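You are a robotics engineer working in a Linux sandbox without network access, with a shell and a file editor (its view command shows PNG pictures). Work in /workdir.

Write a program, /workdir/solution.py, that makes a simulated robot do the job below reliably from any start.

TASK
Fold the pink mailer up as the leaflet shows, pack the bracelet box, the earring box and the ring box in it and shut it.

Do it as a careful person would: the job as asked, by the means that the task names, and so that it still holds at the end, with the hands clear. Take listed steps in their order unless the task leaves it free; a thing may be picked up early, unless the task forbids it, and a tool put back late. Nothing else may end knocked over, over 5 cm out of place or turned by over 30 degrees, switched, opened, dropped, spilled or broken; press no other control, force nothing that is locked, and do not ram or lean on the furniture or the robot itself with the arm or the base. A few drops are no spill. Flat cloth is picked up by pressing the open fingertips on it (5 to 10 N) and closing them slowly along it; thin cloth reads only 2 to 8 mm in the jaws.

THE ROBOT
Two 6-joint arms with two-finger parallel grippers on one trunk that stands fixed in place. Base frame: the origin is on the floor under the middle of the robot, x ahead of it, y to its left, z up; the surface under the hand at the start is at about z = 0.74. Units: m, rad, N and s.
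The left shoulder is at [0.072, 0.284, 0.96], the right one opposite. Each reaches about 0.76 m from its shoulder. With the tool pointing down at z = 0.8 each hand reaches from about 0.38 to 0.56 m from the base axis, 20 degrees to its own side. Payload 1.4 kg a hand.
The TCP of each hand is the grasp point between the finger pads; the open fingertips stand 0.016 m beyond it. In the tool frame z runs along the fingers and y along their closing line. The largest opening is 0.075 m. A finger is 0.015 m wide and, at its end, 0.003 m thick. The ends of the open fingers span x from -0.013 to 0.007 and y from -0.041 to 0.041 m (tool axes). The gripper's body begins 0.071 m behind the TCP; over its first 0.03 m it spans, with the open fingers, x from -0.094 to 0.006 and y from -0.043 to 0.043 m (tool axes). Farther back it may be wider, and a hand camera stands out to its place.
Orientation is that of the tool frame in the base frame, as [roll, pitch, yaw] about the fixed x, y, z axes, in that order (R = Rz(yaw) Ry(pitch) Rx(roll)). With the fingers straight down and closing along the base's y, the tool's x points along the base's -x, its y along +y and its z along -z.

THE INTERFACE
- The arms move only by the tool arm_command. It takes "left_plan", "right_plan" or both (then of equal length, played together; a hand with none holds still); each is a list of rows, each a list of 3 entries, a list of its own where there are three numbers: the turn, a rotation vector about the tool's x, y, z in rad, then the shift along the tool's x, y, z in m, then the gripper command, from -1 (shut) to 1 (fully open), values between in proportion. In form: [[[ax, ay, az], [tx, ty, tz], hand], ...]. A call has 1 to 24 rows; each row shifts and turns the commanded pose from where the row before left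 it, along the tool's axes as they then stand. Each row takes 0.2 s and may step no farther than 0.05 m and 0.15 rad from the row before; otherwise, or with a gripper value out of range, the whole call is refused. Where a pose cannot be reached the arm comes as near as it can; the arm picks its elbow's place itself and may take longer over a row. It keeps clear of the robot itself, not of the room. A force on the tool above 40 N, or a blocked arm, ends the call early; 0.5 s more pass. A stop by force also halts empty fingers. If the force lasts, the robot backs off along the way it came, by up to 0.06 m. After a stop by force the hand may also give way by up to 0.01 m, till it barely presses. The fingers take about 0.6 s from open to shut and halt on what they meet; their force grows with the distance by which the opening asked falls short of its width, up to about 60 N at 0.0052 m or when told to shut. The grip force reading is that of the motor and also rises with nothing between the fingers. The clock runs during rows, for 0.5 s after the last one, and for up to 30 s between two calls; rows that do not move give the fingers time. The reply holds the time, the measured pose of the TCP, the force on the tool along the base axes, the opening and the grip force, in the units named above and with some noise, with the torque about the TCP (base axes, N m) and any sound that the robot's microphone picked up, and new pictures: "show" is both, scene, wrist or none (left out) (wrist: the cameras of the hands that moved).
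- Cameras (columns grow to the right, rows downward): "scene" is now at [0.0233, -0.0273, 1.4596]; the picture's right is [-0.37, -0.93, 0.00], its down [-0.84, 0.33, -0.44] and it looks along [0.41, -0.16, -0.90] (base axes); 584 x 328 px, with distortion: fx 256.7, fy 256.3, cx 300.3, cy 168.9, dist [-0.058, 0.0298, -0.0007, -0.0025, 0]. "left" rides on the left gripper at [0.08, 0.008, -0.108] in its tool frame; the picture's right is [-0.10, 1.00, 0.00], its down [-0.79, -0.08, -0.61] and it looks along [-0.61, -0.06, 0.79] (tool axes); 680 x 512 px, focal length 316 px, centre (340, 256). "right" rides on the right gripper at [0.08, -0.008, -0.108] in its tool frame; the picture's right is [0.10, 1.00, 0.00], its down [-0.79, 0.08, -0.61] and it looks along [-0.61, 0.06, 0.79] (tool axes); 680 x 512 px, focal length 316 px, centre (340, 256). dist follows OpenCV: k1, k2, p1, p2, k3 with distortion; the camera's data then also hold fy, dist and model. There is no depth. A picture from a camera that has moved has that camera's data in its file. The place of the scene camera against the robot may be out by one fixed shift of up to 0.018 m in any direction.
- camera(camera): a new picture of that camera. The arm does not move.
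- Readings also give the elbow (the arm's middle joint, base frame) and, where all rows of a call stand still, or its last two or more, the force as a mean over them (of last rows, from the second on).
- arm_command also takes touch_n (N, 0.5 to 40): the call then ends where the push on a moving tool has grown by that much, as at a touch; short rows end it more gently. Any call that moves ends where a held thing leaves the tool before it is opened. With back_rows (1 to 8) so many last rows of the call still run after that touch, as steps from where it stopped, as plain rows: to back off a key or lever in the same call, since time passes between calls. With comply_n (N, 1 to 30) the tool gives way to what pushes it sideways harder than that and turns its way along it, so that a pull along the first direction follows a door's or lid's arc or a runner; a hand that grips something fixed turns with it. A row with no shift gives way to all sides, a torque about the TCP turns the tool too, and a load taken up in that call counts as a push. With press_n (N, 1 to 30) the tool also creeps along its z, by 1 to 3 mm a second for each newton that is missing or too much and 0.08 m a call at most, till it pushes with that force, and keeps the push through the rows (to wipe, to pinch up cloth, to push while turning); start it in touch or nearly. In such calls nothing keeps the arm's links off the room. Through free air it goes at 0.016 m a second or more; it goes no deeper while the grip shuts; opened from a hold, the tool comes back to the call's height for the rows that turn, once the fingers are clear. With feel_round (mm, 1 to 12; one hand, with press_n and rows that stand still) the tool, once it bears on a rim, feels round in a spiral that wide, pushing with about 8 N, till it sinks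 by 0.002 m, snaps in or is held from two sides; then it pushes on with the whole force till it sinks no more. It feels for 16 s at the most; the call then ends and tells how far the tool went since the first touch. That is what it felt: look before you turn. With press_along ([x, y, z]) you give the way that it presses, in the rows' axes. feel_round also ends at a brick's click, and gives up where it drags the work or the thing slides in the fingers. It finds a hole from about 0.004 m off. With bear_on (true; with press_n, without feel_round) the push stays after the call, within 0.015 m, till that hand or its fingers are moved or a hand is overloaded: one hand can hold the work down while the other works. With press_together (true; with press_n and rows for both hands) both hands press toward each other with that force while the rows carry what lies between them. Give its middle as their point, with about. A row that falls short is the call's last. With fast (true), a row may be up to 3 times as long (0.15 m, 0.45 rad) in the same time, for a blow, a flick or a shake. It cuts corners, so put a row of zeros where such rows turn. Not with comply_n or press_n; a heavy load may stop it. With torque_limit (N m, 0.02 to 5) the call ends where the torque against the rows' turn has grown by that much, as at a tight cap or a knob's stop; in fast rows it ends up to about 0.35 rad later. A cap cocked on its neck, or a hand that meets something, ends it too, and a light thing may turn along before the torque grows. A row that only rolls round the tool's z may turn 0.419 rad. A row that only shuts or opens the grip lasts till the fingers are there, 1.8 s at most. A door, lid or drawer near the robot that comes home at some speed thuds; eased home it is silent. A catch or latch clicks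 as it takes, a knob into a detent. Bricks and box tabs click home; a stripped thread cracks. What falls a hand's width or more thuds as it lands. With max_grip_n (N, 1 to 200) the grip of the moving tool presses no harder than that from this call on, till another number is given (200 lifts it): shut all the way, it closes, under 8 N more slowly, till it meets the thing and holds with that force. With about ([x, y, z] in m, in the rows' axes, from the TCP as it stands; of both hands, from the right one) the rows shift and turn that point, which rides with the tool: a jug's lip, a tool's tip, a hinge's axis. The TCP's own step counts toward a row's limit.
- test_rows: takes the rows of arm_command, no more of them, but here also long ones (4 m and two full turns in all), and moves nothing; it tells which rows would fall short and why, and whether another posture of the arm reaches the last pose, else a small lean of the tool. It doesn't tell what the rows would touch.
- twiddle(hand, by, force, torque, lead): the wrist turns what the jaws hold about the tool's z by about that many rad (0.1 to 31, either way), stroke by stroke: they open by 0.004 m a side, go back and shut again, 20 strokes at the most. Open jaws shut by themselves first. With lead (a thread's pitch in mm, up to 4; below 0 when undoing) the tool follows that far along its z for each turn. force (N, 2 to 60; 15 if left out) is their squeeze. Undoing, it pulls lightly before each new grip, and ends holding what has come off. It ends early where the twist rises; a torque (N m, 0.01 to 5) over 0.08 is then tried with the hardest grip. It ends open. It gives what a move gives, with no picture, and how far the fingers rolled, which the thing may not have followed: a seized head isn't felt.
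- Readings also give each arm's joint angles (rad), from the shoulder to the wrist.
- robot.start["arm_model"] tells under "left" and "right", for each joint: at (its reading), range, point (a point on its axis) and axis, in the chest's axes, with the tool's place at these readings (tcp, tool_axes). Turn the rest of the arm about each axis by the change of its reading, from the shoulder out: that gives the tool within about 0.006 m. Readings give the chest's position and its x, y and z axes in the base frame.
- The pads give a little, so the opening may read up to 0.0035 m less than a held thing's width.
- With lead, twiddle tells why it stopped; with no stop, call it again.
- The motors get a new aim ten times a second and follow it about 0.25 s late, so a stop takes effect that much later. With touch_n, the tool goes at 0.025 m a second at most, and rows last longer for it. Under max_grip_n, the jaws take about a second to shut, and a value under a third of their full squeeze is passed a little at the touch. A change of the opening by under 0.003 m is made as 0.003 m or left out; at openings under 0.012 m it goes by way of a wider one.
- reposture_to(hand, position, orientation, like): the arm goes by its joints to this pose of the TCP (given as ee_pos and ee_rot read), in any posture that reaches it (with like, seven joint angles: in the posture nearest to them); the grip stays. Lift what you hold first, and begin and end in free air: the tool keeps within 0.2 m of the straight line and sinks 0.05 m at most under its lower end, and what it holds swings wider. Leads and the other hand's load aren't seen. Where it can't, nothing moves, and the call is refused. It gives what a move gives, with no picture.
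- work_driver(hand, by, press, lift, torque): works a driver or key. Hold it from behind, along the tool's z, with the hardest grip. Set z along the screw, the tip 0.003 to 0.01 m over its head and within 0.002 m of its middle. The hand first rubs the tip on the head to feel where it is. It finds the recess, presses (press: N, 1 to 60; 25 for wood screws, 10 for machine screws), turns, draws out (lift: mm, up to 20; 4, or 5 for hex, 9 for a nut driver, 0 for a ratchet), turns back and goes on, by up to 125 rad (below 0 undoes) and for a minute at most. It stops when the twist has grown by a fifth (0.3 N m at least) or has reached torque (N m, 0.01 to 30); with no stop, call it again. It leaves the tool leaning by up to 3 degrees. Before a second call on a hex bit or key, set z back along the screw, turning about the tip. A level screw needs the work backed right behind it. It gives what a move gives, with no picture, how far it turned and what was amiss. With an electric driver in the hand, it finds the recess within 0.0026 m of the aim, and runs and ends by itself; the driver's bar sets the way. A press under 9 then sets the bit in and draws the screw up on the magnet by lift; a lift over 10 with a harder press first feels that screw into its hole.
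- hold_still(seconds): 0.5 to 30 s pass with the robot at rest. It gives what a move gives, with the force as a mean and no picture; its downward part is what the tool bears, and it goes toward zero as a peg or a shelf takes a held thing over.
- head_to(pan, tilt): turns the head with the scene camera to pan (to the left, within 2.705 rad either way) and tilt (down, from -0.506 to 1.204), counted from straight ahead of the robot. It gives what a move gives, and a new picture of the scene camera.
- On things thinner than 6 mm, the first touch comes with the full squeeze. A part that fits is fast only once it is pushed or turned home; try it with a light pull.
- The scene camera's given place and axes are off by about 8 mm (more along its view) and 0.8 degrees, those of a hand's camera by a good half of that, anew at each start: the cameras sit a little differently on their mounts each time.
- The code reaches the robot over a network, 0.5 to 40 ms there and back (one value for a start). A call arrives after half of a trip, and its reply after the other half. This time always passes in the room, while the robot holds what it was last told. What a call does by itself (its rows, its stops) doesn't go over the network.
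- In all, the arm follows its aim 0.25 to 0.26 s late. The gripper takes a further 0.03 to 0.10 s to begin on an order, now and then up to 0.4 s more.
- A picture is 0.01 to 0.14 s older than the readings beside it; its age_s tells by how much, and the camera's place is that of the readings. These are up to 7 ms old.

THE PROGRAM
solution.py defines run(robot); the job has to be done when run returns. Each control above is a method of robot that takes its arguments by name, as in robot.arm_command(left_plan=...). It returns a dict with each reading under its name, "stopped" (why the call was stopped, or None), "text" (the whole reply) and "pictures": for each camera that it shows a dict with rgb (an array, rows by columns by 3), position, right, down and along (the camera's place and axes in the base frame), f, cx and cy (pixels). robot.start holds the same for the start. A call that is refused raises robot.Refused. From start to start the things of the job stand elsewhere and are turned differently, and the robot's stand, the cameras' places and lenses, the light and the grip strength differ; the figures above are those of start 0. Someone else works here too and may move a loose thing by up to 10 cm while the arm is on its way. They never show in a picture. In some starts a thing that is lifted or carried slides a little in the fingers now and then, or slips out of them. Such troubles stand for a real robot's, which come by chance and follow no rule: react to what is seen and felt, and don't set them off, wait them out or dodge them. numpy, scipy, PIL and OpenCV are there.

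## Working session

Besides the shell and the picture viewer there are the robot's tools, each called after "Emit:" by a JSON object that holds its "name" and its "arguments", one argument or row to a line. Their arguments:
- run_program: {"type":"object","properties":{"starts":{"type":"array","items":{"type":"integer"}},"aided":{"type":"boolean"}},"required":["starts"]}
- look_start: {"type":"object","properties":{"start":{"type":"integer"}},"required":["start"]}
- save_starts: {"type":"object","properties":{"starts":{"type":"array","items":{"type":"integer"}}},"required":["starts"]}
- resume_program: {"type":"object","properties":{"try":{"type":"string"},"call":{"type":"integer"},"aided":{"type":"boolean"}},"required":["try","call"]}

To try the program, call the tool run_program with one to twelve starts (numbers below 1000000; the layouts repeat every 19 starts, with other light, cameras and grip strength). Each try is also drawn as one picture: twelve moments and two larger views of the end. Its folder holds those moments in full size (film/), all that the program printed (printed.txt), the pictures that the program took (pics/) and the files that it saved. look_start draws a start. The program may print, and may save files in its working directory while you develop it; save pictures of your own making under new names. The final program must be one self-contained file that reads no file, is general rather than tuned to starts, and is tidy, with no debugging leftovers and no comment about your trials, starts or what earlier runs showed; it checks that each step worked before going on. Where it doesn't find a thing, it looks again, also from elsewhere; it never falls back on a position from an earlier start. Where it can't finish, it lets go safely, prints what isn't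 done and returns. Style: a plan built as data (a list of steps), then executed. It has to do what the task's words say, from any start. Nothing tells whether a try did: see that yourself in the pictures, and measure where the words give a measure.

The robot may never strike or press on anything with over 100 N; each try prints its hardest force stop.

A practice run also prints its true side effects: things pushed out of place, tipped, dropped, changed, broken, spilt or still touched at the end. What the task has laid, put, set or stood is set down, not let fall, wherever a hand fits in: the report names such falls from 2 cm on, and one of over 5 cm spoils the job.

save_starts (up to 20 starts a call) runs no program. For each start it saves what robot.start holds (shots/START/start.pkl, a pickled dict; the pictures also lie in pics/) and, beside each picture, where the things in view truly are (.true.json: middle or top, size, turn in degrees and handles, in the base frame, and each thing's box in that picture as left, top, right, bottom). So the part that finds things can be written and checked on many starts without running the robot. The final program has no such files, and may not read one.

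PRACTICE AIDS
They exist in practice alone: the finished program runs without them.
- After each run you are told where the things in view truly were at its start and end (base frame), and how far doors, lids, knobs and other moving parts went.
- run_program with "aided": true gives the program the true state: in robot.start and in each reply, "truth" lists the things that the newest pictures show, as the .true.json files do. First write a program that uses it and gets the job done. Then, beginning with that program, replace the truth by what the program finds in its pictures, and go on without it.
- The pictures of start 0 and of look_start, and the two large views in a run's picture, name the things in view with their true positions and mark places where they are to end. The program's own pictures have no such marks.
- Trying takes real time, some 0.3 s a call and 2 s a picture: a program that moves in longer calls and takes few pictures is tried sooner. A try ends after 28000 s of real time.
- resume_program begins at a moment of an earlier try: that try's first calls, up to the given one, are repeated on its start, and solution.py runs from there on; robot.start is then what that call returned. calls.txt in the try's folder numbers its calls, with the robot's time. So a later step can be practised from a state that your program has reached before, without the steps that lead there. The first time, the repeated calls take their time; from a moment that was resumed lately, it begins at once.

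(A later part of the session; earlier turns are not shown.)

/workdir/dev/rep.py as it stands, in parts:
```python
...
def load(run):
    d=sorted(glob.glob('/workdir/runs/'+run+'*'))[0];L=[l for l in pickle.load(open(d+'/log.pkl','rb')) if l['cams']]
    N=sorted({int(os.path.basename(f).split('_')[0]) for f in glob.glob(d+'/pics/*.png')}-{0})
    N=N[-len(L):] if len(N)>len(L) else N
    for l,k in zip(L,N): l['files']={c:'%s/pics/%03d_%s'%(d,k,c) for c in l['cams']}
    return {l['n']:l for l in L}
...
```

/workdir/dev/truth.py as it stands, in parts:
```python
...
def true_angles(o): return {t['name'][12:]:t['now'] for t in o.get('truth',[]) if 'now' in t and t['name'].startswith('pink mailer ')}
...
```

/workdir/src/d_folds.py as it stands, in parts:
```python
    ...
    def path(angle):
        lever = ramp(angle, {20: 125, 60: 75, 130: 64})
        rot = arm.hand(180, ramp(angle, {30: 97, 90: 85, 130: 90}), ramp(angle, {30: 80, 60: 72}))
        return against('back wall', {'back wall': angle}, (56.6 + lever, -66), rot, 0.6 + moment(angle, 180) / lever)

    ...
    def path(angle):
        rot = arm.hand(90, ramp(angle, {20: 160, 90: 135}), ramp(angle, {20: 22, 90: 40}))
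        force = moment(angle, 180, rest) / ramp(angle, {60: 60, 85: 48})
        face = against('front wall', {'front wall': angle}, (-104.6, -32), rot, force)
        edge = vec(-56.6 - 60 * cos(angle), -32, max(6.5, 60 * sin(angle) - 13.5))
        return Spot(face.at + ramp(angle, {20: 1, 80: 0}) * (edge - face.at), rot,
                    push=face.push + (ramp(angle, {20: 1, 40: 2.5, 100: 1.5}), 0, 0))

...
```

```bash
cd /workdir; cat src/c_rig.py
```

```text
# ---------------------------------------------------------------- the arms

TIP = vec(0, 0, 16)
PALM = vec(6, 0, -62)
WIDE = 75.0
WAIT = None
BASE = on_table(0, 0, 0)

# A point of the tool (tip) is to be at a place, with these tool axes, this opening and this push.
# None for the place, the axes or the opening keeps what is.
Spot = namedtuple('Spot', 'at rot tip opening push', defaults=(None, None, TIP, 0.0, (0, 0, 0)))
Fit = namedtuple('Fit', 'shown missing pose angles misfits')
Sight = namedtuple('Sight', 'view read joints width covariance tips')


def finger(side, opening):
    """The end of one finger in the tool frame."""
    return vec(0, side * opening / 2, 16)


def fingertips(width):
    """The corners of the two fingertips that the hand's camera sees, in the tool frame."""
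    return np.array([(6.1, side * (width / 2 + 1.65), 15.5) for side in (1, -1)])


def attitude(rot):
    """Tool axes as a lean (about x and y) from pointing down, and a heading."""
    axis = np.cross(-UP, rot[:, 2])
    lean = unit(axis) * np.degrees(np.arctan2(np.linalg.norm(axis), -rot[2, 2]))
    x, y, _ = exp_rot(-lean) @ rot[:, 0]
    return vec(*lean[:2], np.degrees(np.arctan2(-y, -x)))


def from_attitude(values):
    return exp_rot(vec(*values[:2], 0)) @ rz(values[2]) @ DOWN


class Arm:
    """One arm: its kinematics, the errors of its readings, and what it was last told."""

    JOINTS = [0, 1, 3, 4, 5, 6]
    MASSES = vec(0, 1.2, 1.0, 0.45, 0.4, 0.7)
    SAG = vec(0, 0.04, 0.11, 0.53, 0.25, -0.6)
    EASY = vec(0, 0, 110, 70, 90, 0)
    STIFFNESS = vec(100, 250, 100, 20, 17, 10)
    BULK = [(88, 0, -118), *product((6, -94), (47, -47), [-62])]  # the camera and the corners of the gripper's body
    SPREAD = vec(0.8, 0.7, 0.4, 4, 4, 4, 25, 25, 10, 4, 4, 5, 0.4, 0.4, 0.3)

    def __init__(self, side, start):
        model = start['arm_model'][side]
        chest = Pose(1000 * np.array(start['chest position']), np.array(start['chest axes'], float).T)
        self.side, self.sign = side, SIDES[side]
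        self.zero = np.degrees(model['at'])[self.JOINTS]
        self.limits = np.degrees(model['range'])[self.JOINTS]
        self.points = chest @ (1000 * np.array(model['point'])[self.JOINTS])
        self.axes = unit(np.array(model['axis'])[self.JOINTS] @ chest.rot.T)
        tool_axes = Rotation.from_matrix(np.array(model['tool_axes']).T).as_matrix()
        self.tool = chest @ Pose(1000 * np.array(model['tcp']), tool_axes)
        self.errors = np.zeros(15)  # of six joints, the base's place, and the camera's mount
        self.take(start)
        self.told, self.opening, self.aim, self.adrift, self.shortfalls = self.read, WIDE, None, False, 0
        self.mount = self.read.inverse() @ given_pose(start['pictures'][side])

    def take(self, reply):
        rot = Rotation.from_euler('xyz', reply[self.side + '_ee_rot']).as_matrix()
        self.read = Pose(1000 * np.array(reply[self.side + '_ee_pos']), rot)
        self.joints = np.degrees(reply[self.side + '_joint angles'])[self.JOINTS]
        self.width = 1000 * reply[self.side + '_width']
        self.force = np.array(reply[self.side + '_wrist_force'])

    def hand(self, camera, toward, tilt):
        """Tool axes with the camera to one quarter, leaning toward another (90: outward, 180: to the robot)."""
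        return turn(rz(self.sign * toward)[:, 1], tilt) @ rz(self.sign * camera - 180) @ DOWN

    def chain(self, joints):
        """The tool's pose by the book, with each joint's point and axis."""
        frame, points, axes = Pose(), [], []
        for point, axis, angle in zip(self.points, self.axes, joints - self.zero):
            points.append(frame @ point)
            axes.append(frame.rot @ axis)
            rot = turn(axis, angle)
            frame = frame @ Pose(point - rot @ point, rot)
        return frame @ self.tool, np.array(points), np.array(axes)

    def corrected(self, read, joints, errors=None):
        """Where the tool truly is when it reads so."""
        errors = self.errors if errors is None else errors
        book, points, axes = self.chain(joints)
        centres = np.r_[(points[:4] + points[1:5]) / 2, [points[5], book @ (-40, 0, -100)]]
        weights = np.cumsum(self.MASSES[::-1])[::-1]
        moments = np.cumsum((self.MASSES[:, None] * centres)[::-1], 0)[::-1] - weights[:, None] * points
        torques = -9.81e-3 * (moments[:, 1] * axes[:, 0] - moments[:, 0] * axes[:, 1])
        bent = self.chain(joints + errors[:6] + self.SAG * torques)[0]
        return Pose(read.at + bent.at - book.at + errors[6:9], bent.rot @ book.rot.T @ read.rot)

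    @property
    def pose(self):
        return self.corrected(self.read, self.joints)

    @property
    def camera(self):
        return self.pose @ self.mount.nudged(self.errors[9:])

    def solve(self, goal, joints):
        """Joint readings that truly put the tool at goal, and the distance left."""
        joints = np.clip(joints, *(self.limits + (10, -10)).T)
        for _ in range(40):
            book, points, axes = self.chain(joints)
            gap = self.corrected(book, joints).change_to(goal) * (1, 1, 1, 3, 3, 3)
            size = np.linalg.norm(gap)
            if size < 0.05:
                break
            slope = np.r_[np.radians(np.cross(axes, book.at - points)).T, 3 * axes.T]
            for _ in range(2):
                step = slope.T @ np.linalg.solve(slope @ slope.T + (0.01 + size / 200) * np.eye(6), gap)
                slope = slope * (np.clip(joints + step / 1e3, *self.limits.T) != joints)
            joints = np.clip(joints + step * 20 / max(20, *np.abs(step)), *self.limits.T)
        return joints, size

    def comfort(self, spot, frame):
        """How far the joints stay from their ends, the elbow from straight and the hand from the robot's body."""
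        rot = frame.rot @ spot.rot
        goal = Pose(frame @ spot.at - rot @ spot.tip, rot)
        joints, gap = self.solve(goal, self.joints)
        x, _, z = (self.chain(joints)[0] @ self.BULK).T
        room = np.maximum(x - 185, z - (877, 890, 890, 890, 890))
        return min(*(joints - self.limits[:, 0]), *(self.limits[:, 1] - joints), joints[2] / 3, *room) - gap

    def levers(self, joints, point):
        """How a point on the tool moves with each joint, in m per rad."""
        _, points, axes = self.chain(joints)
        return np.cross(axes, (point - points) / 1000)

    def calibrate(self, sights):
        """Fit the errors of the readings to where the camera was seen to be, and where it saw the fingertips."""
        def misfit(errors):
            gaps, mount = [errors / self.SPREAD], self.mount.nudged(errors[9:])
            for sight in sights:
                gap = sight.view.pose.change_to(self.corrected(sight.read, sight.joints, errors) @ mount)
                noise = np.linalg.cholesky(sight.covariance + np.diag(np.repeat((0.8, 0.03), 3)))
                gaps.append(np.linalg.solve(noise, gap))
                gaps.append(1.5 * (sight.view.project(fingertips(sight.width), mount) - sight.tips).ravel())
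            return np.concatenate(gaps)

        self.errors = least_squares(misfit, self.errors, loss='soft_l1', f_scale=2.0, x_scale=self.SPREAD,
                                    max_nfev=20).x
        self.aim = None


# ---------------------------------------------------------------- the robot and what it knows

BOXES = {'bracelet box': (90, 45, 18), 'earring box': (55, 40, 18), 'ring box': (40, 40, 20)}
VANTAGES = ((250, 380, 220), (300, 130, 210), (360, 300, 200))
SURELY_THERE = {'mailer': 0.45, 'bracelet box': 0.25, 'earring box': 0.2, 'ring box': 0.2}


def aside(arm, vantage=VANTAGES[0]):
    """A hand held well above the table on its own side."""
    return Spot(np.multiply(vantage, (1, arm.sign, 1)), DOWN, opening=WIDE)


def side_panels(side):
    return [f'{side} {name}' for name in ('outer wall', 'wall top', 'inner wall')]


def finished_side(side):
    return {f'{side} front ear': 90, f'{side} back ear': 90, **dict(zip(side_panels(side), (89.5, 80, 99.5)))}


def sprung_side(side):
    return dict(zip(side_panels(side), (50, 45, 60)))


class Rig:
    """Moves the hands, takes pictures, and keeps track of the mailer and the boxes."""

    def __init__(self, robot):
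        self.robot = robot
        self.left, self.right = self.arms = [Arm(side, robot.start) for side in SIDES]
        self.mailer = Thing('mailer', mailer_panels(), CARD / 2, CARD)
        self.boxes = {name: Thing(name, box_panels(*size), size[2], 0, -90.0) for name, size in BOXES.items()}
        self.scene_mount = Pose()
        self.bare_table = None
        self.table_front = None
        self.loose = set()  # the creases that may have changed
        self.latched = set()
        self.packed = set()
        self.attempt = 0
        self.clicked = False

    def arm(self, side):
        return self.left if side == 'left' else self.right

    def other(self, arm):
        return self.right if arm is self.left else self.left

    def upright(self, side):
        return self.mailer.angles[f'{side} outer wall'] > 80

    def sprung(self, side):
        return 20 < self.mailer.angles[f'{side} outer wall'] <= 80

    def loose_boxes(self):
        return [box for name, box in self.boxes.items() if name not in self.packed]

    def call(self, name, **arguments):
        try:
            reply = getattr(self.robot, name)(**arguments)
        except self.robot.Refused as reason:
            raise Trouble(f'a move was refused: {reason}')
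        for arm in self.arms:
            arm.take(reply)
        self.clicked |= 'click' in reply['text']
        return reply

    # ------------------------------------------------------------ moving

    def interpolate(self, ways, frame, step, twist):
        """Rows of (pose to command, opening) for each arm's way of spots, and where each arm then aims."""
        rows = {arm: [(arm.told, arm.opening)] for arm in ways}
        aims = {arm: arm.aim or (arm.corrected(arm.told, arm.joints), np.zeros(3)) for arm in ways}
        joints = {arm: arm.joints for arm in ways}
        for spots in zip_longest(*ways.values()):
            legs, count = {}, 1
            for arm, spot in zip(ways, spots):
                if spot is not WAIT:
                    pose, push = aims[arm]
                    first = np.r_[pose @ spot.tip, attitude(pose.rot), push]
                    last = np.r_[first[:3] if spot.at is None else frame @ spot.at,
                                 first[3:6] if spot.rot is None else attitude(frame.rot @ spot.rot),
                                 frame.rot @ spot.push]
                    far, angle, force = np.linalg.norm((last - first).reshape(3, 3), axis=1)
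                    far += np.radians(angle) * np.linalg.norm(spot.tip)
                    count = max(count, int(np.ceil(max(far / step, angle / twist, force / 6) - 1e-3)))
                    legs[arm] = spot, np.linspace(first, last, 2)
            for arm in ways:
                if arm not in legs:
                    rows[arm] += rows[arm][-1:] * count
                    continue
                spot, ends = legs[arm]
                opening = rows[arm][-1][1] if spot.opening is None else spot.opening
                for point, lean, push in np.linspace(*ends, count + 1)[1:].reshape(-1, 3, 3):
                    rot = from_attitude(lean)
                    aims[arm] = Pose(point - rot @ spot.tip, rot), push
                    joints[arm], gap = arm.solve(aims[arm][0], joints[arm])
                    if gap > 25:
                        arm.shortfalls += 1
                        raise Trouble(f'the {arm.side} hand cannot reach')
                    give = np.degrees(arm.levers(joints[arm], point) @ push / arm.STIFFNESS)
                    rows[arm].append((arm.chain(joints[arm] + give)[0], opening))
        return within_limits(rows), aims

    def move(self, ways, frame=None, step=30, twist=7, show=None, carrying=False, **options):
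        """Take the hands along their ways, which are given in the mailer's frame unless another is named."""
        rows, aims = self.interpolate(ways, frame or self.mailer.pose, step, twist)
        done, count = 0, len(rows[next(iter(ways))])
        for _ in range(50):
            arguments = dict(options, show=show) if show and done + 24 >= count else dict(options)
            for arm in ways:
                arguments[arm.side + '_plan'] = plan = []
                poses = [(arm.told, None)] + rows[arm][done:done + 24]
                for (before, _), (pose, opening) in zip(poses, poses[1:]):
                    change = before.inverse() @ pose
                    plan.append([np.radians(log_rot(change.rot)).tolist(), (change.at / 1000).tolist(),
                                 float(np.clip(2 * opening / WIDE - 1, -1, 1))])
            reply = self.call('arm_command', **arguments)
            for arm in ways:
                arm.told, arm.opening = rows[arm][min(done + 24, count) - 1]
            stop = reply['stopped'] or ('out of reach' in reply['text'] and 'a hand fell short of its way')
            if stop:
                for arm in self.arms if reply['stopped'] else ways:
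                    arm.told, arm.aim, arm.adrift = arm.read, None, True
                    arm.shortfalls += not reply['stopped']
                flap_left = re.search(r'in row (\d+).*held thing left', stop)
                if carrying or not flap_left:
                    raise Trouble(stop)
                done = min(count - 1, done + int(flap_left.group(1)) - 1)
                rows = {arm: rows[arm][done:] for arm in ways}
                rows = within_limits({arm: [(arm.told, arm.opening)] + rows[arm] for arm in ways})
                done, count = 0, len(rows[next(iter(ways))])
            elif done + 24 < count:
                done += 24
            else:
                for arm in ways:
                    arm.aim = aims[arm]
                return reply
        raise Trouble('a move kept stopping')

    def go(self, arm, *way, **options):
        return self.move({arm: way}, **options)

    def dwell(self):
        """Give a crease time to set."""
        self.call('hold_still', seconds=9)

    def reposture(self, arm, pose, joints):
        self.call('reposture_to', hand=arm.side, position=(pose.at / 1000).tolist(),
                  orientation=Rotation.from_matrix(pose.rot).as_euler('xyz').tolist(),
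                  like=np.insert(np.radians(joints), 2, 0).tolist())
        arm.told, arm.aim, arm.adrift = pose, None, False

    def resync(self, arm):
        """After a stop or a press the commanded pose isn't known exactly: set it anew."""
        arm.told, arm.aim = arm.read, None
        self.reposture(arm, arm.read, arm.joints)

    def unwind(self, arm):
        """Take a hand aside by the arm's joints, out of a posture from which no straight way leads there."""
        pose = Pose(BASE @ aside(arm).at + TIP, DOWN)
        self.reposture(arm, pose, arm.solve(pose, arm.EASY)[0])

    def bear(self, arm, force, rows):
        """Press down from touch, and keep pressing while the other hand works."""
        levers = arm.levers(arm.joints, arm.pose @ TIP)
        way = unit(unit(levers.T @ (levers @ -UP / arm.STIFFNESS)) - UP)
        arm.adrift = True
        self.go(arm, *[WAIT] * rows, press_n=float(-force * way[2]), press_along=(arm.told.rot.T @ way).tolist(),
                bear_on=True)

    def let_go(self):
        """Release whatever the hands hold and draw them back."""
        for arm in self.arms * 2:
            tip, back = arm.pose @ TIP, -arm.pose.rot[:, 2]
            opening = min(WIDE, arm.width + 14) if arm.width > 1.5 else 0
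            try:
                if arm.adrift or tip[2] < TABLE + 110 or abs(back[2]) < 0.5:
                    self.go(arm, Spot(opening=opening), WAIT, Spot(tip + 70 * back + 8 * UP, opening=opening),
                            frame=Pose(), step=15, max_grip_n=200)
                    self.resync(arm)
            except Trouble as trouble:
                print(f'While letting go: {trouble}')

    def stand_by(self, *arms, show=None):
        """Bring hands to their places beside the mailer, from where their cameras see it."""
        x, y, _ = self.mailer.pose.at
        frame = on_table(np.clip(x, 320, 420), np.clip(y, -60, 60), np.clip(self.mailer.pose.yaw, -12, 12))
        ahead = {arm: np.clip((frame.inverse() @ arm.pose @ TIP)[0], -10, 70) for arm in arms}
        reply = self.move({arm: [Spot((ahead[arm], arm.sign * 200, 130), opening=None),
                                 Spot((-10, arm.sign * 215, 150), arm.hand(180, 90, 25)), WAIT] for arm in arms},
                          frame, step=40, show=show)
        for arm in arms:
            if not arm.told.near(arm.read, 15, 8):
                self.resync(arm)
                raise Trouble(f'the {arm.side} hand fell short of its place')
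            if arm.adrift:
                self.resync(arm)
        return reply

    # ------------------------------------------------------------ looking

    def views(self, reply):
        """The reply's pictures as views, the scene camera's first."""
        pictures, views = reply['pictures'], []
        if 'scene' in pictures:
            views.append(View(pictures['scene'], given_pose(pictures['scene']) @ self.scene_mount, (1.0, 0.1)))
        for arm in self.arms:
            if arm.side in pictures:
                pose = arm.camera @ (arm.read @ arm.mount).inverse() @ given_pose(pictures[arm.side])
                views.append(View(pictures[arm.side], pose, (1.5, 0.3)))
        return views

    def look_from(self, vantage):
        ways = {arm: [aside(arm, vantage), WAIT] for arm in self.arms}
        return self.views(self.move(ways, BASE, step=40, show='both'))

    def look_on(self):
        """All cameras' views of the mailer, with both hands standing by."""
        try:
            return self.views(self.stand_by(*self.arms, show='both'))
        except Trouble as trouble:
            print(f'While standing by: {trouble}')
        self.let_go()
        for arm in self.arms:
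            self.unwind(arm)
        return self.views(self.stand_by(*self.arms, show='both'))

    def find(self, thing):
        """Search the whole table for a thing, from one place after another."""
        for vantage in VANTAGES * 2:
            for view in self.look_from(vantage):
                if thing.search(view, SURELY_THERE[thing.name]):
                    return view
        raise Trouble(f'the {thing.name} is not to be seen')

    def approach(self, arm, spot):
        """Go to a spot over the mailer and look again from there: it may have been moved meanwhile."""
        views = self.views(self.go(arm, spot, WAIT, show='wrist'))
        shown, missing = self.mailer.agreement(views, slack=6)
        if missing > shown:
            raise Trouble('the mailer is not where it was')
        self.mailer.refine(views, (5, 3, 2), place_doubt=(2, 2, 0.5))

    def survey(self, outcomes=()):
        """See where the mailer and the boxes are and how the creases stand, given some likely outcomes of a step."""
        self.loose.update(*outcomes)
        for _ in range(3):
            views = self.look_on()
            if self.track(views, outcomes):
                break
            self.find(self.mailer)
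        else:
            raise Trouble('the mailer cannot be made out')
        for side in SIDES:
            if self.clicked and self.upright(side) and side not in self.latched:
                self.latched.add(side)
                self.mailer.angles.update(finished_side(side))
                self.loose -= set(finished_side(side))
                self.clicked = False
        for box in self.loose_boxes():
            if box.pose and box.search(views[0], SURELY_THERE[box.name], 130):
                box.refine(views[:1], (8, 4, 3))

    def track(self, views, outcomes):
        """Fit the mailer to the views as folded in one of the outcomes or as before; mend what then fits badly."""
        mailer, cameras = self.mailer, [view.pose for view in views]
        start, before = mailer.pose, mailer.angles
        worked = [name for name in before if any(name in outcome for outcome in outcomes)]
        doubts = {name: 8 if name in worked else 3 for name in before if name in self.loose}

        def fit(angles, unsure):
            mailer.pose, mailer.angles = start, dict(angles)
            for view, pose in zip(views, cameras):
                view.pose = pose
            mailer.search(views[0], 0, 160, np.arange(-30, 31, 5))
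            mailer.refine(views, (14, 10, 7), doubts)
            for name in unsure:
                if 'wall top' not in name:
                    mailer.scan(views, name)
            mailer.refine(views, (7, 5, 3, 2), doubts)
            return Fit(*mailer.agreement(views), mailer.pose, mailer.angles,
                       [name for name in doubts if np.subtract(*mailer.agreement(views, name)) < -8])

        best = max((fit({**before, **guess}, worked) for guess in (*outcomes, {})), key=lambda f: f.shown - f.missing)
        if best.misfits:
            mended = fit(best.angles, best.misfits)
            if mended.shown > best.shown + 12 and mended.missing < best.missing:
                best = mended
        mailer.pose, mailer.angles = best.pose, best.angles
        return best.shown > 1.5 * best.missing + 30


def within_limits(rows):
    """Each arm's rows after its first, with more put in wherever one would step too far."""
    result = {arm: [] for arm in rows}
    for index in range(1, len(next(iter(rows.values())))):
        changes = {arm: way[index - 1][0].change_to(way[index][0]) for arm, way in rows.items()}
        sizes = np.linalg.norm(np.reshape(list(changes.values()), (-1, 2, 3)), axis=2)
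        parts = max(1, int(np.ceil((sizes / (49, 8.5)).max())))
        for arm, way in rows.items():
            result[arm] += [(way[index - 1][0].nudged(changes[arm] * part / parts), way[index][1])
                            for part in range(1, parts + 1)]
    return result
```

```bash
cd /workdir; ls runs/084_start220; head -5 runs/084_start220/calls.txt | cut -c1-300; grep -n -i "click" runs/084_start220/calls.txt | head; cat dev/build.py; ls dev
```

```text
calls.txt
film
film.png
pics
printed.txt
solution.py
1 1.1 s head_to
2 3.5 s arm_command
3 7.1 s arm_command
4 9.3 s arm_command
5 12.5 s arm_command
#!/usr/bin/env python3
# build.py final | aided [run=NNN call=N] [LAST=..] [RESCUE=..] : write solution.py
import sys,glob,pickle,base64,py_compile,re,zlib
def source(): return ''.join(open(f).read() for f in sorted(glob.glob('/workdir/src/?_*.py')))
if __name__=='__main__':
    s=source();kw=dict(a.split('=',1) for a in sys.argv[2:])
    if sys.argv[1]!='final':
        state=None
        if 'run' in kw:
            d=sorted(glob.glob('/workdir/runs/'+kw.pop('run')+'*'))[0];S=pickle.load(open(d+'/states.pkl','rb'));c=int(kw.pop('call'));state=next(x for x in S if x['call']==c)
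            if 'index' in kw: state['index']=int(kw.pop('index'))
            print(d.split('/')[-1],state['call'],state['index'])
        s+='\nSTATE=%r\n'%(state and base64.b64encode(zlib.compress(pickle.dumps(state))))+open('/workdir/dev/truth.py').read()+open('/workdir/dev/h_real.py').read().replace('base64.b64decode(STATE)','__import__("zlib").decompress(base64.b64decode(STATE))')
        if 'x' in kw: s+=open(kw.pop('x')).read()
        s+=''.join('%s=%s\n'%x for x in kw.items())
    open('/workdir/solution.py','w').write(s);py_compile.compile('/workdir/solution.py',doraise=True)
all.sh
ana.py
arm1.py
arm2.py
arm3.py
arm4.py
ba.py
ba2.py
build.py
col.py
col2.py
core.py
crop.py
devlib.py
dry.py
e1.py
e10.py
e11.py
e12.py
e13.py
e14.py
e15.py
e16.py
e17.py
e18.py
e19.py
e2.py
e20.py
e21.py
e22.py
e23.py
e24.py
e25.py
e26.py
e27.py
e28.py
e29.py
e3.py
e30.py
e31.py
e32.py
e33.py
e34.py
e35.py
e36.py
e37.py
e38.py
e39.py
e4.py
e5.py
e6.py
e7.py
e8.py
e9.py
ed.py
f2
f3
f4
flt
folds.py
folds_old1.py
folds_old2.py
folds_old3.py
folds_old4.py
folds_old5.py
folds_old6.py
g1.py
g2.py
g3.py
g4.py
geo.py
geo1.py
h_dry.py
h_local.py
h_real.py
handpic.py
keep.py
kin.py
l1.py
l10.py
l11.py
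l12.py
l2.py
l3.py
l4.py
l5.py
l6.py
l7.py
l8.py
l9.py
lay.py
lay2.py
lg.py
lib0.py
loc.py
mk.py
mk.sh
mont.py
panels.py
r1.py
reach.py
rect.py
rep.py
rt.py
sim.py
solution_080.py
stiff.py
sv.sh
t1.py
t2.py
t3.py
t4.py
t5.py
t6.py
t7.py
t8.py
tip1.py
tops.py
tr.py
truth.py
v.py
v1.py
v2.py
v3.py
v4.py
v5.py
vis0.py
```

```bash
cd /workdir; cat dev/h_real.py | head -80; cat dev/rep.py | head -60
```

```text
# ---- aided harness
LAST=99;RESCUE=True
OUT=open('dev.txt','w');LOG=[];STATES=[]
def say(*a): print(*a,file=OUT,flush=True)
STD=('time_s','_ee_','_wrist_force','_torque','_width','_grip_force','_joint angles','_elbow','chest','head pan','joints allow','still pressing','stops so far','mean force')
def extra(o): return ' | '.join(l[:110] for l in o['text'].split('\n') if not any(s in l.split(':')[0] for s in STD))
def plain(v):
    if isinstance(v,Pose): return ('Pose',v.at,v.rot)
    if type(v) is tuple: return ('tuple',*map(plain,v))
    return v
def alive(v):
    if type(v) is tuple: return Pose(v[1],v[2]) if v[0]=='Pose' else tuple(map(alive,v[1:]))
    return v
def caller():
    f=sys._getframe(2)
    while f.f_code.co_name in('go','move','call','dwell','resync','bear','overbend','<listcomp>','load','stand_by','look_from'): f=f.f_back
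    return f.f_code.co_name
def safe(f):
    def g(*a,**k):
        try: return f(*a,**k)
        except Exception: say(traceback.format_exc())
    return g
class Dev(Rig):
    n=0;frame=Pose();truth={};o={};index=0;time=0;A={}
    def state(s,full=True):
        return dict(call=s.n,index=s.index,arms=[{k:plain(v) for k,v in a.__dict__.items()} for a in s.arms],things={t.name:(plain(t.pose),dict(t.angles)) for t in(s.mailer,*s.boxes.values())},
            rig={k:plain(set(v) if isinstance(v,set) else v) for k,v in ((k,getattr(s,k)) for k in('scene_mount','table_front','loose','packed','clicked','latched','frame')+('bare_table',)*full)})
    def restore(s,d):
        s.n=d['call'];s.index=d['index']
        for a,x in zip(s.arms,d['arms']): a.__dict__.update({k:alive(v) for k,v in x.items()})
        for t in(s.mailer,*s.boxes.values()): t.pose,t.angles=alive(d['things'][t.name][0]),d['things'][t.name][1]
        s.__dict__.update({k:alive(v) for k,v in d['rig'].items()})
    def call(s,name,**k):
        o=super().call(name,**k);s.n+=1;s.time=o.get('time_s',s.time)
        if o.get('pictures') and o.get('truth'): s.o=o;s.A={**s.A,**true_angles(o)}
        d={a:b for a,b in o.items() if a not in('pictures','arm_model')};d.update(n=s.n,name=name,by=caller(),cams=list(o.get('pictures') or()))
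        if d['cams']: d['state']=s.state(False)
        LOG.append(d);M=s.mailer.pose or BASE;arms=[a for a in s.arms if a.side+'_plan' in k or k.get('hand')==a.side]
        say('    %d %.0fs %s %s'%(s.n,s.time,d['by'],name[:4] if name!='arm_command' else ''),*['%s(%s) F(%s) w%.1f g%.0f'%(a.side[0],I(M.inverse()@(a.pose@TIP)),I(a.force),a.width,o[a.side+'_grip_force']) for a in arms],'+'.join(c[0] for c in d['cams']),extra(o),'::',(lambda T:xyy(T) if T else '')(true_mailer(o)),fmt({n:a for n,a in true_angles(o).items() if abs(a-s.mailer.angles[n])>4}))
        return o
    @safe
    def compare(s,tag,rescue=True):
        T=true_mailer(s.o);now=true_angles(s.o)
        if T is None: return say('  ',tag,'M',xyy(s.mailer.pose),fmt(s.mailer.angles))
        e=(s.frame@T).change_to(s.mailer.pose)[[0,1,5]];bad={n:a for n,a in now.items() if abs(a-s.mailer.angles[n])>10}
        say('  ',tag,'#%d'%s.n,'M',xyy(T),'err',e,' '.join('%s=%.0f%s'%(short(n),a,'%+.0f'%(s.mailer.angles[n]-a) if abs(s.mailer.angles[n]-a)>2.5 else '') for n,a in sorted(now.items()) if max(abs(a),abs(s.mailer.angles[n]))>2.5),'| '+fmt({n:a for n,a in s.mailer.angles.items() if n not in now and n in s.loose}),'OFF'*bool(bad or np.abs(e).max()>6))
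        if rescue and RESCUE:
            if np.abs(e).max()>6: s.mailer.pose=s.frame@T
            s.mailer.angles.update(bad)
    @safe
    def boxes_off(s,boxes):
        for b in boxes:
            T=true_box(s.o,b.name)
            if T is None or b.pose is None: say('     ',b.name,b.pose and xyy(b.pose),T and xyy(T));continue
            e=(s.frame@T).change_to(b.pose)[[0,1,5]];e[2]=(e[2]+45)%90-45
            if len(boxes)==1 or np.abs(e[:2]).max()>14: say('     ',b.name,xyy(T),'in mailer',xyy((true_mailer(s.o) or BASE).inverse()@T),'err',e)
    def survey(s,expected=()):
        t=time.process_time()
        try: views=super().survey(expected)
        except Trouble as x:
            say('   SURVEY FAILED',x)
            if not(RESCUE and true_mailer(s.o)): raise
            views=None
        s.compare('survey %.0fs'%(time.process_time()-t));s.boxes_off(s.loose_boxes());s.save();return views
    def approach(s,arm,spot): super().approach(arm,spot);s.compare('approach')
    @safe
    def save(s):
        STATES.append(s.state());pickle.dump(STATES,open('states.pkl','wb'));pickle.dump(LOG,open('log.pkl','wb'))
_look_at=look_at
def look_at(rig,arm,box,spot,frame):
    try: _look_at(rig,arm,box,spot,frame)
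    finally: rig.boxes_off([box])
_slippage=slippage
def slippage(box,views,grasp,held):
    r=_slippage(box,views,grasp,held)
    try:
        t=next(t for t in RIG.o['truth'] if t['name']==box.name);say('     slippage',r,'true',I(grasp.inverse()@(RIG.frame@(1e3*np.array(t['centre'])))),t.get('tilt',''))
    except Exception: say('     slippage',r)
    return r
def logged(step):
# offline replay of the pictures of an aided run
import sys,glob,pickle,json,os,build
_s=open('/workdir/dev/h_real.py').read().replace("open('dev.txt','w')","sys.stdout")
exec(compile(build.source()+open('/workdir/dev/truth.py').read()+_s,'sol','exec'))
class Bot:
    start=pickle.load(open('/workdir/shots/13/start.pkl','rb'))
def pic(f):
    d=json.load(open(f+'.json'));d['rgb']=cv2.imread(f+'.png')[...,::-1].copy();return d
def load(run):
    d=sorted(glob.glob('/workdir/runs/'+run+'*'))[0];L=[l for l in pickle.load(open(d+'/log.pkl','rb')) if l['cams']]
    N=sorted({int(os.path.basename(f).split('_')[0]) for f in glob.glob(d+'/pics/*.png')}-{0})
    N=N[-len(L):] if len(N)>len(L) else N
    for l,k in zip(L,N): l['files']={c:'%s/pics/%03d_%s'%(d,k,c) for c in l['cams']}
    return {l['n']:l for l in L}
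def at_call(l):
    rig=Dev(Bot);rig.restore(pickle.loads(pickle.dumps(l['state'])));P={c:pic(f) for c,f in l['files'].items()};rig.o=l
    V=rig.views(dict(pictures=P))
    for v,c in zip(V,[c for c in('scene','left','right') if c in P]): v.rgb=P[c]['rgb'];v.cam=c
    return rig,V
def overlay(things,V,size=(452,340)):
    ims=[]
    for v in V:
        im=v.rgb[...,::-1].copy();sc=im.shape[0]<400
        if sc: im=cv2.resize(im[70:250,180:420],None,fx=2,fy=2,interpolation=cv2.INTER_CUBIC)
        for M in things:
            if M.pose is None: continue
            e=M.edges(v,list(M.unfold(M.angles,M.pose).values()));px=(e.pixels-(179.5,69.5))*2 if sc else e.pixels
            if not len(px): continue
            for p,o,k in zip(px,e.open,M.contrast(v,e,2)[0].max(1)>.5): cv2.circle(im,tuple(np.clip(p,-99,999).astype(int)),1,((0,255,0) if o else (255,255,0)) if k else (255,0,0),-1)
        ims.append(cv2.resize(im if sc else im[::-1,::-1],size,interpolation=cv2.INTER_AREA))
    return np.hstack(ims)
```

```bash
cd /workdir; cat > /tmp/lt.py <<'E'
import sys,glob,pickle
sys.path.insert(0,'/workdir/dev')
from rep import *
for d in sorted(glob.glob('/workdir/runs/'+sys.argv[1]+'*')):
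    if not os.path.exists(d+'/log.pkl'): continue
    L=pickle.load(open(d+'/log.pkl','rb'))
    prev=None;out=[]
    for l in L:
        if l['by'] in('latch',):
            A=true_angles(l)
            if prev!='latch':
                side='right' if not out else 'left'
                if out: print(d[-2:],*out[-1])
                out.append([side[0]])
            out[-1].append('%s%.0f/%.0fN/%.0f'%('*' if 'click' in l['text'] else '',A.get(side+' wall top',-1),l[side+'_wrist_force'][2],l[side+'_width']*1e3))
        prev=l['by']
    if out: print(d[-2:],*out[-1])
E
python3 /tmp/lt.py 079 | cut -c1-330
```

```text
58 r 59/4N/9 64/19N/9 73/22N/9 *81/24N/13 91/-2N/13 91/-4N/75
58 l 59/8N/9 62/20N/9 64/26N/9 70/25N/13 70/30N/13 69/26N/10 70/22N/9 74/26N/9 *81/25N/10 88/-2N/13 88/-4N/74
61 r 59/8N/9 61/18N/9 63/24N/9 67/22N/13 69/26N/13 70/24N/9 70/24N/8 71/25N/9 76/27N/9 *82/28N/13 90/-2N/13 90/-2N/75
61 l 59/6N/9 65/23N/9 69/24N/9 73/25N/15 73/28N/15 71/25N/13 71/26N/9 72/25N/9 73/24N/9 *88/24N/13 88/-2N/13 88/-4N/74
63 r 59/8N/9 60/15N/9 61/23N/9 65/25N/13 68/25N/13 69/26N/9 69/25N/9 70/24N/9 72/27N/9 79/26N/13 *83/30N/13 91/-3N/13 91/-3N/75
63 l 59/10N/9 61/24N/9 64/26N/9 70/26N/12 70/26N/12 69/26N/10 72/13N/9 *83/25N/9 88/-4N/13 88/-0N/74
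64 r 58/9N/9 59/22N/9 61/24N/9 65/23N/13 68/25N/13 69/23N/9 69/23N/8 70/27N/9 71/28N/9 79/27N/13 *82/28N/13 89/-4N/13 89/-3N/75
64 l 59/10N/9 65/25N/9 68/26N/9 72/25N/15 72/26N/14 69/26N/12 70/24N/8 73/23N/9 76/24N/9 *88/23N/13 88/-3N/13 88/-3N/75
65 r 59/7N/9 64/21N/9 67/25N/9 69/23N/13 70/27N/13 70/24N/10 68/6N/8 71/22N/9 72/23N/9 *80/32N/13 88/-2N/13 88/-4N/75
65 l 80/10N/9 *87/19N/9 89/-5N/13 89/-4N/75
66 r 58/9N/9 60/20N/9 62/24N/9 66/24N/13 68/25N/13 69/22N/9 69/24N/8 71/30N/9 72/25N/9 80/26N/13 *83/29N/13 92/-1N/13 92/-3N/75
66 l *81/8N/9 83/17N/9 86/-2N/13 86/-5N/75
68 r 59/7N/9 61/22N/9 65/23N/9 68/26N/13 69/27N/13 70/22N/9 71/23N/9 72/25N/9 75/28N/9 *80/26N/13 88/-3N/13 88/-4N/75
68 l *80/9N/10 82/22N/10 87/-4N/13 87/-3N/75
70 r 58/8N/9 59/14N/9 61/24N/9 65/23N/13 67/26N/13 68/9N/9 69/27N/9 68/22N/8 70/25N/9 72/28N/9 80/29N/13 *95/27N/13 94/-2N/13 94/-4N/75
70 l 59/10N/9 68/25N/9 71/25N/9 70/23N/13 70/24N/13 69/24N/10 73/24N/9 76/24N/9 79/25N/10 *88/26N/12 88/-4N/12 88/-4N/75
72 r 59/7N/9 61/26N/9 65/25N/9 67/24N/13 69/23N/13 71/24N/9 71/24N/8 73/27N/9 74/28N/9 *80/28N/13 85/-1N/13 85/-4N/75
72 l *81/8N/10 83/19N/9 87/-2N/13 87/-4N/75
74 r 59/9N/9 70/21N/9 77/24N/9 *85/22N/13 92/-4N/13 92/-4N/75
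74 l 59/10N/9 64/25N/9 65/26N/9 70/24N/13 70/26N/13 69/25N/10 72/25N/8 72/25N/9 74/25N/9 *89/24N/13 89/-4N/13 89/-3N/75
75 r 59/10N/9 65/20N/9 78/23N/9 *95/22N/13 95/-3N/13 95/-4N/75
75 l *81/10N/9 83/19N/10 84/-3N/13 84/-4N/75
```

```bash
cd /workdir; for d in runs/079* runs/078* runs/077*; do echo -n "${d:5} "; grep "survey" $d/dev.txt | tail -1 | cut -c1-230; done; sed -n 80,140p dev/h_real.py; cat dev/ed.py
```

```text
079_start58    survey 3s M 361,-25,1 Lbe=90 Lfe=90 Li=100 Lo=90 Lt=80 Lw=66 Rbe=90 Rfe=90 Ri=100 Ro=90 Rt=80 Rw=66 b=91 f=91 lid=90 tuck=86
079_start61    survey 4s M 363,-26,1 Lbe=90 Lfe=90 Li=100 Lo=90 Lt=80 Lw=67 Rbe=90 Rfe=90 Ri=100 Ro=90 Rt=80 Rw=68 b=91 f=92 lid=91 tuck=85
079_start63    survey 4s M 370,-24,3 Lbe=90 Lfe=90 Li=100 Lo=90 Lt=80 Lw=68 Rbe=90 Rfe=90 Ri=100 Ro=90 Rt=80 Rw=68 b=91 f=91 lid=92 tuck=84
079_start64    survey 3s M 363,-26,1 Lbe=90 Lfe=90 Li=100 Lo=90 Lt=80 Lw=67 Rbe=90 Rfe=90 Ri=100 Ro=90 Rt=80 Rw=68 b=91 f=92 lid=91 tuck=85
079_start65    survey 4s M 373,-15,4 Lbe=90 Lfe=90 Li=100 Lo=90 Lt=80 Lw=67 Rbe=90 Rfe=90 Ri=100 Ro=90 Rt=80 Rw=69 b=91 f=91 lid=91 tuck=84
079_start66    survey 4s M 368,-24,-1 Lbe=90 Lfe=90 Li=100 Lo=90 Lt=80 Lw=68 Rbe=90 Rfe=90 Ri=100 Ro=90 Rt=80 Rw=68 b=91 f=91 lid=91 tuck=85
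079_start68    survey 4s M 364,-22,1 Lbe=90 Lfe=90 Li=100 Lo=90 Lt=80 Lw=68 Rbe=90 Rfe=90 Ri=100 Ro=90 Rt=80 Rw=68 b=91 f=91 lid=91 tuck=85
079_start70    survey 3s M 366,-19,0 Lbe=90 Lfe=90 Li=100 Lo=90 Lt=80 Lw=67 Rbe=90 Rfe=90 Ri=100 Ro=90 Rt=80 Rw=67 b=91 f=92 lid=91 tuck=84
079_start72    survey 3s M 374,-21,1 Lbe=90 Lfe=90 Li=100 Lo=90 Lt=80 Lw=67 Rbe=90 Rfe=90 Ri=100 Ro=90 Rt=80 Rw=67 b=91 f=91 lid=91 tuck=85
079_start73    survey 1s #90 M 234,-145,18 err [ 0.2 -1.   0.4] Ri=24 |  
079_start74    survey 4s M 371,-25,-1 Lbe=90 Lfe=90 Li=100 Lo=90 Lt=80 Lw=68 Rbe=90 Rfe=90 Ri=100 Ro=90 Rt=80 Rw=68 b=91 f=91 lid=91 tuck=85
079_start75    survey 3s M 371,-22,2 Lbe=90 Lfe=90 Li=100 Lo=90 Lt=80 Lw=67 Rbe=90 Rfe=90 Ri=100 Ro=90 Rt=80 Rw=68 b=91 f=91 lid=91 tuck=85
078_start49    survey 4s #403 M 388,1,1 err [ 1.2 -0.3 -0.3] Lbe=90 Li=95+5 Lo=90 Lt=85-5 lid=-17 Rbe=90 Ri=99 Rw=18 Ro=90 Rt=80 | b=87 f=82 
077_start49    survey 6s #352 M 382,-8,5 err [ 1.2 -0.4  0. ] Lbe=90 Li=92+8 Lo=90 Lt=88-8 lid=-16 Rbe=90 Ri=98 Rw=18 Ro=90 Rt=81 | b=87 f=89 
def logged(step):
    def action(rig):
        say('%4.0fs #%d [%d] %s (try %d)'%(rig.time,rig.n,rig.index,step.name,rig.attempt))
        try: step.action(rig)
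        except Trouble as t: say('   TROUBLE',t);raise
        if step.action is get_bearings:
            T=true_mailer(rig.o)
            if T: rig.frame=rig.mailer.pose@T.inverse();say('   frame',T.change_to(rig.mailer.pose)[[0,1,5]])
            say('   front',rig.table_front,'L',rig.left.errors,'R',rig.right.errors)
    return step._replace(action=action,needs=[logged(x) for x in step.needs])
def run(robot):
    global RIG
    if STATE: robot.start['pictures']={k:dict(position=[0,0,0],right=[1,0,0],down=[0,1,0],along=[0,0,1]) for k in SIDES}
    RIG=rig=Dev(robot)
    if STATE: rig.restore(pickle.loads(base64.b64decode(STATE)))
    first=rig.index
    try:
        for rig.index,step in enumerate(make_plan()):
            if first<=rig.index<=LAST: carry_out(rig,logged(step))
        print('done')
    except Trouble as t: say('STOPPED',t);print('STOPPED',t);rig.let_go()
    except Exception: say(traceback.format_exc());print('CRASH',traceback.format_exc()[-300:])
    rig.save();say('end %.0fs'%rig.time)
def sub(f,a,b,n=1):
    f={'a':'a_geometry','b':'b_vision','c':'c_rig','d':'d_folds','e':'e_plan'}.get(f,f);f=f if '/' in f else '/workdir/src/%s.py'%f
    s=open(f).read();assert s.count(a)==1 or n==0 and s.count(a),(f,s.count(a),a);open(f,'w').write(s.replace(a,b))
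```

```bash
cd /workdir; grep -n "def scan" -A32 src/b_vision.py; grep -n "def agreement" -A22 src/b_vision.py; grep -n "def mailer_panels" -A50 src/*.py | cut -d- -f3- | head -70
```

```text
267:    def scan(self, views, name):
268-        """Set one crease to the angle at which the edges of the panels that it carries show best."""
269-        guess, scores = self.angles[name], []
270-        angles = [guess, *range(-24, 125, 4)]
271-        for self.angles[name] in angles:
272-            scores.append(np.subtract(*self.agreement(views, name, slack=4)) - 0.03 * abs(self.angles[name] - guess))
273-        self.angles[name] = angles[np.argmax(scores)]
274-
275-    def settle(self, views):
276-        """Shift and turn the thing a little to where its edges show best."""
277-        start, scores = self.pose, []
278-        shifts = list(product(range(-12, 13, 3), range(-12, 13, 3), [0], [0], [0], (-8, 0, 8)))
279-        for shift in shifts:
280-            self.pose = start.nudged(vec(*shift))
281-            scores.append(np.subtract(*self.agreement(views, slack=1.5)))
282-        self.pose = start.nudged(vec(*shifts[np.argmax(scores)]))
283-
284-    def refine(self, views, reaches, doubts=None, place_doubt=(20, 20, 8)):
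285-        """Fit the place, the creases in doubt and the views' poses to the edges; gives the covariance."""
286-        doubts = doubts or {}
287-        spreads = np.r_[place_doubt, list(doubts.values()), np.ravel([view.doubt for view in views])]
288-        first_view, total = 3 + len(doubts), np.zeros(len(spreads))
289-        for reach in reaches:
290-            frames = self.unfold(self.angles, self.pose)
291-            rows = [np.zeros((0, len(spreads) + 3))]
292-            for number, view in enumerate(views):
293-                edges, span = self.edges(view, list(frames.values())), view.pixels(reach, self.pose.at) + 1
294-                points = edges.points
295-                if not len(points):
296-                    continue
297-                found, offsets = strongest(self.contrast(view, edges, span, wary=reach > 3)[0])
298-                pull = np.stack([((view.project(points + step) - edges.pixels) * edges.normals).sum(1)
299-                                 for step in np.eye(3)], 1)
255:    def agreement(self, views, below=None, slack=2.5):
256-        """How many edge points, of all panels or of those that a crease carries, show and how many don't."""
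257-        frames, shown, missing = list(self.unfold(self.angles, self.pose).values()), 0.0, 0.0
258-        for view in views:
259-            edges = self.edges(view, frames)
260-            if len(edges.points):
261-                strength, in_sight = self.contrast(view, edges, view.pixels(slack, self.pose.at))
262-                weights = edges.spans * in_sight * self.carries[self.names.index(below) if below else 0][edges.owners]
263-                match = np.clip(strength.max(1), 0, 1)
264-                shown, missing = shown + weights @ match, missing + weights @ (1 - match)
265-        return shown, missing
266-
267-    def scan(self, views, name):
268-        """Set one crease to the angle at which the edges of the panels that it carries show best."""
269-        guess, scores = self.angles[name], []
270-        angles = [guess, *range(-24, 125, 4)]
271-        for self.angles[name] in angles:
272-            scores.append(np.subtract(*self.agreement(views, name, slack=4)) - 0.03 * abs(self.angles[name] - guess))
273-        self.angles[name] = angles[np.argmax(scores)]
274-
275-    def settle(self, views):
276-        """Shift and turn the thing a little to where its edges show best."""
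277-        start, scores = self.pose, []
src/b_vision.py:105:def mailer_panels():
    """Each panel's parent, a point of its crease, the way it points and its outline, all when flat."""
    ear = [(59.3, 89.8), (114.7, 89.8), (112.7, 117), (99, 141.5), (62, 141.5), (59.3, 138.5)]
    wing = [(120, 81.7), (219.7, 81.7), (201.6, 133.3), (165.8, 133.2), (153.6, 126.1), (140.4, 116.5),
            (129.3, 105.7), (122.2, 94.4)]
    tuck = [(227.4, 77), (261.3, 77), (270.6, 73.6), (277.1, 67.7), (281.1, 58.6)]
    inner = [(53.7, 161), (50.7, 218.8), (40, 218.8), (39, 221.5), (19, 221.5), (18, 218.8)]
    panels = {'base': Panel(None, (0, 0), (1, 0), sheet(-56.6, 56.6, -93.3, 93.3)),
              'front wall': Panel('base', (-56.6, 0), (-1, 0), sheet(-116.8, -56.6, -89.8, 89.8)),
              'back wall': Panel('base', (56.6, 0), (1, 0), sheet(56.6, 117.5, -89.8, 89.8)),
              'lid': Panel('back wall', (117.5, 0), (1, 0), sheet(117.5, 227.4, -81.7, 81.7)),
              'tuck flap': Panel('lid', (227.4, 0), (1, 0), mirrored(tuck))}
    for side, s in SIDES.items():
        for name, parent, (x0, y0), outline in (
                ('front ear', 'front wall', (-87, 89.8), [(-x, y) for x, y in ear]),
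                ('back ear', 'back wall', (87, 89.8), ear),
                ('lid wing', 'lid', (170, 81.7), wing),
                ('outer wall', 'base', (0, 93.3), sheet(-57.4, 57.4, 93.3, 154.3)),
                ('wall top', f'{side} outer wall', (0, 154.3), sheet(-53.7, 53.7, 154.3, 161)),
                ('inner wall', f'{side} wall top', (0, 161), inner + [(-x, y) for x, y in inner[::-1]])):
            panels[f'{side} {name}'] = Panel(parent, (x0, s * y0), (0, s), [(x, s * y) for x, y in outline])
    return panels


def box_panels(length, width, height):
    x, y = length / 2, width / 2
    return {'top': Panel(None, (0, 0), (1, 0), sheet(-x, x, -y, y)),
            'far': Panel('top', (x, 0), (1, 0), sheet(x, x + height, -y, y)),
            'near': Panel('top', (-x, 0), (-1, 0), sheet(-x - height, -x, -y, y)),
            'left': Panel('top', (0, y), (0, 1), sheet(-x, x, y, y + height)),
            'right': Panel('top', (0, -y), (0, -1), sheet(-x, x, -y - height, -y))}


class Thing:
    """Flat panels joined by creases: where they lie, how they are folded, and how to see both."""

    RASTER = 320

    def __init__(self, name, panels, level, thickness, angle=0.0):
        self.name, self.panels, self.level, self.thickness = name, panels, level, thickness
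        self.names = list(panels)
        self.pose, self.angles = None, dict.fromkeys(self.names[1:], angle)
        self.labels = np.full((2 * self.RASTER, 2 * self.RASTER), -1, np.int16)
        self.carries = np.eye(len(panels), dtype=bool)
        rim = []
        for index, panel in enumerate(panels.values()):
            outline = np.array(panel.outline, float)
            cv2.fillPoly(self.labels, [np.rint(outline + self.RASTER).astype(np.int32)], index)
            if panel.parent:
                self.carries[:, index] |= self.carries[:, self.names.index(panel.parent)]
            for a, b in zip(outline, np.roll(outline, -1, 0)):
```

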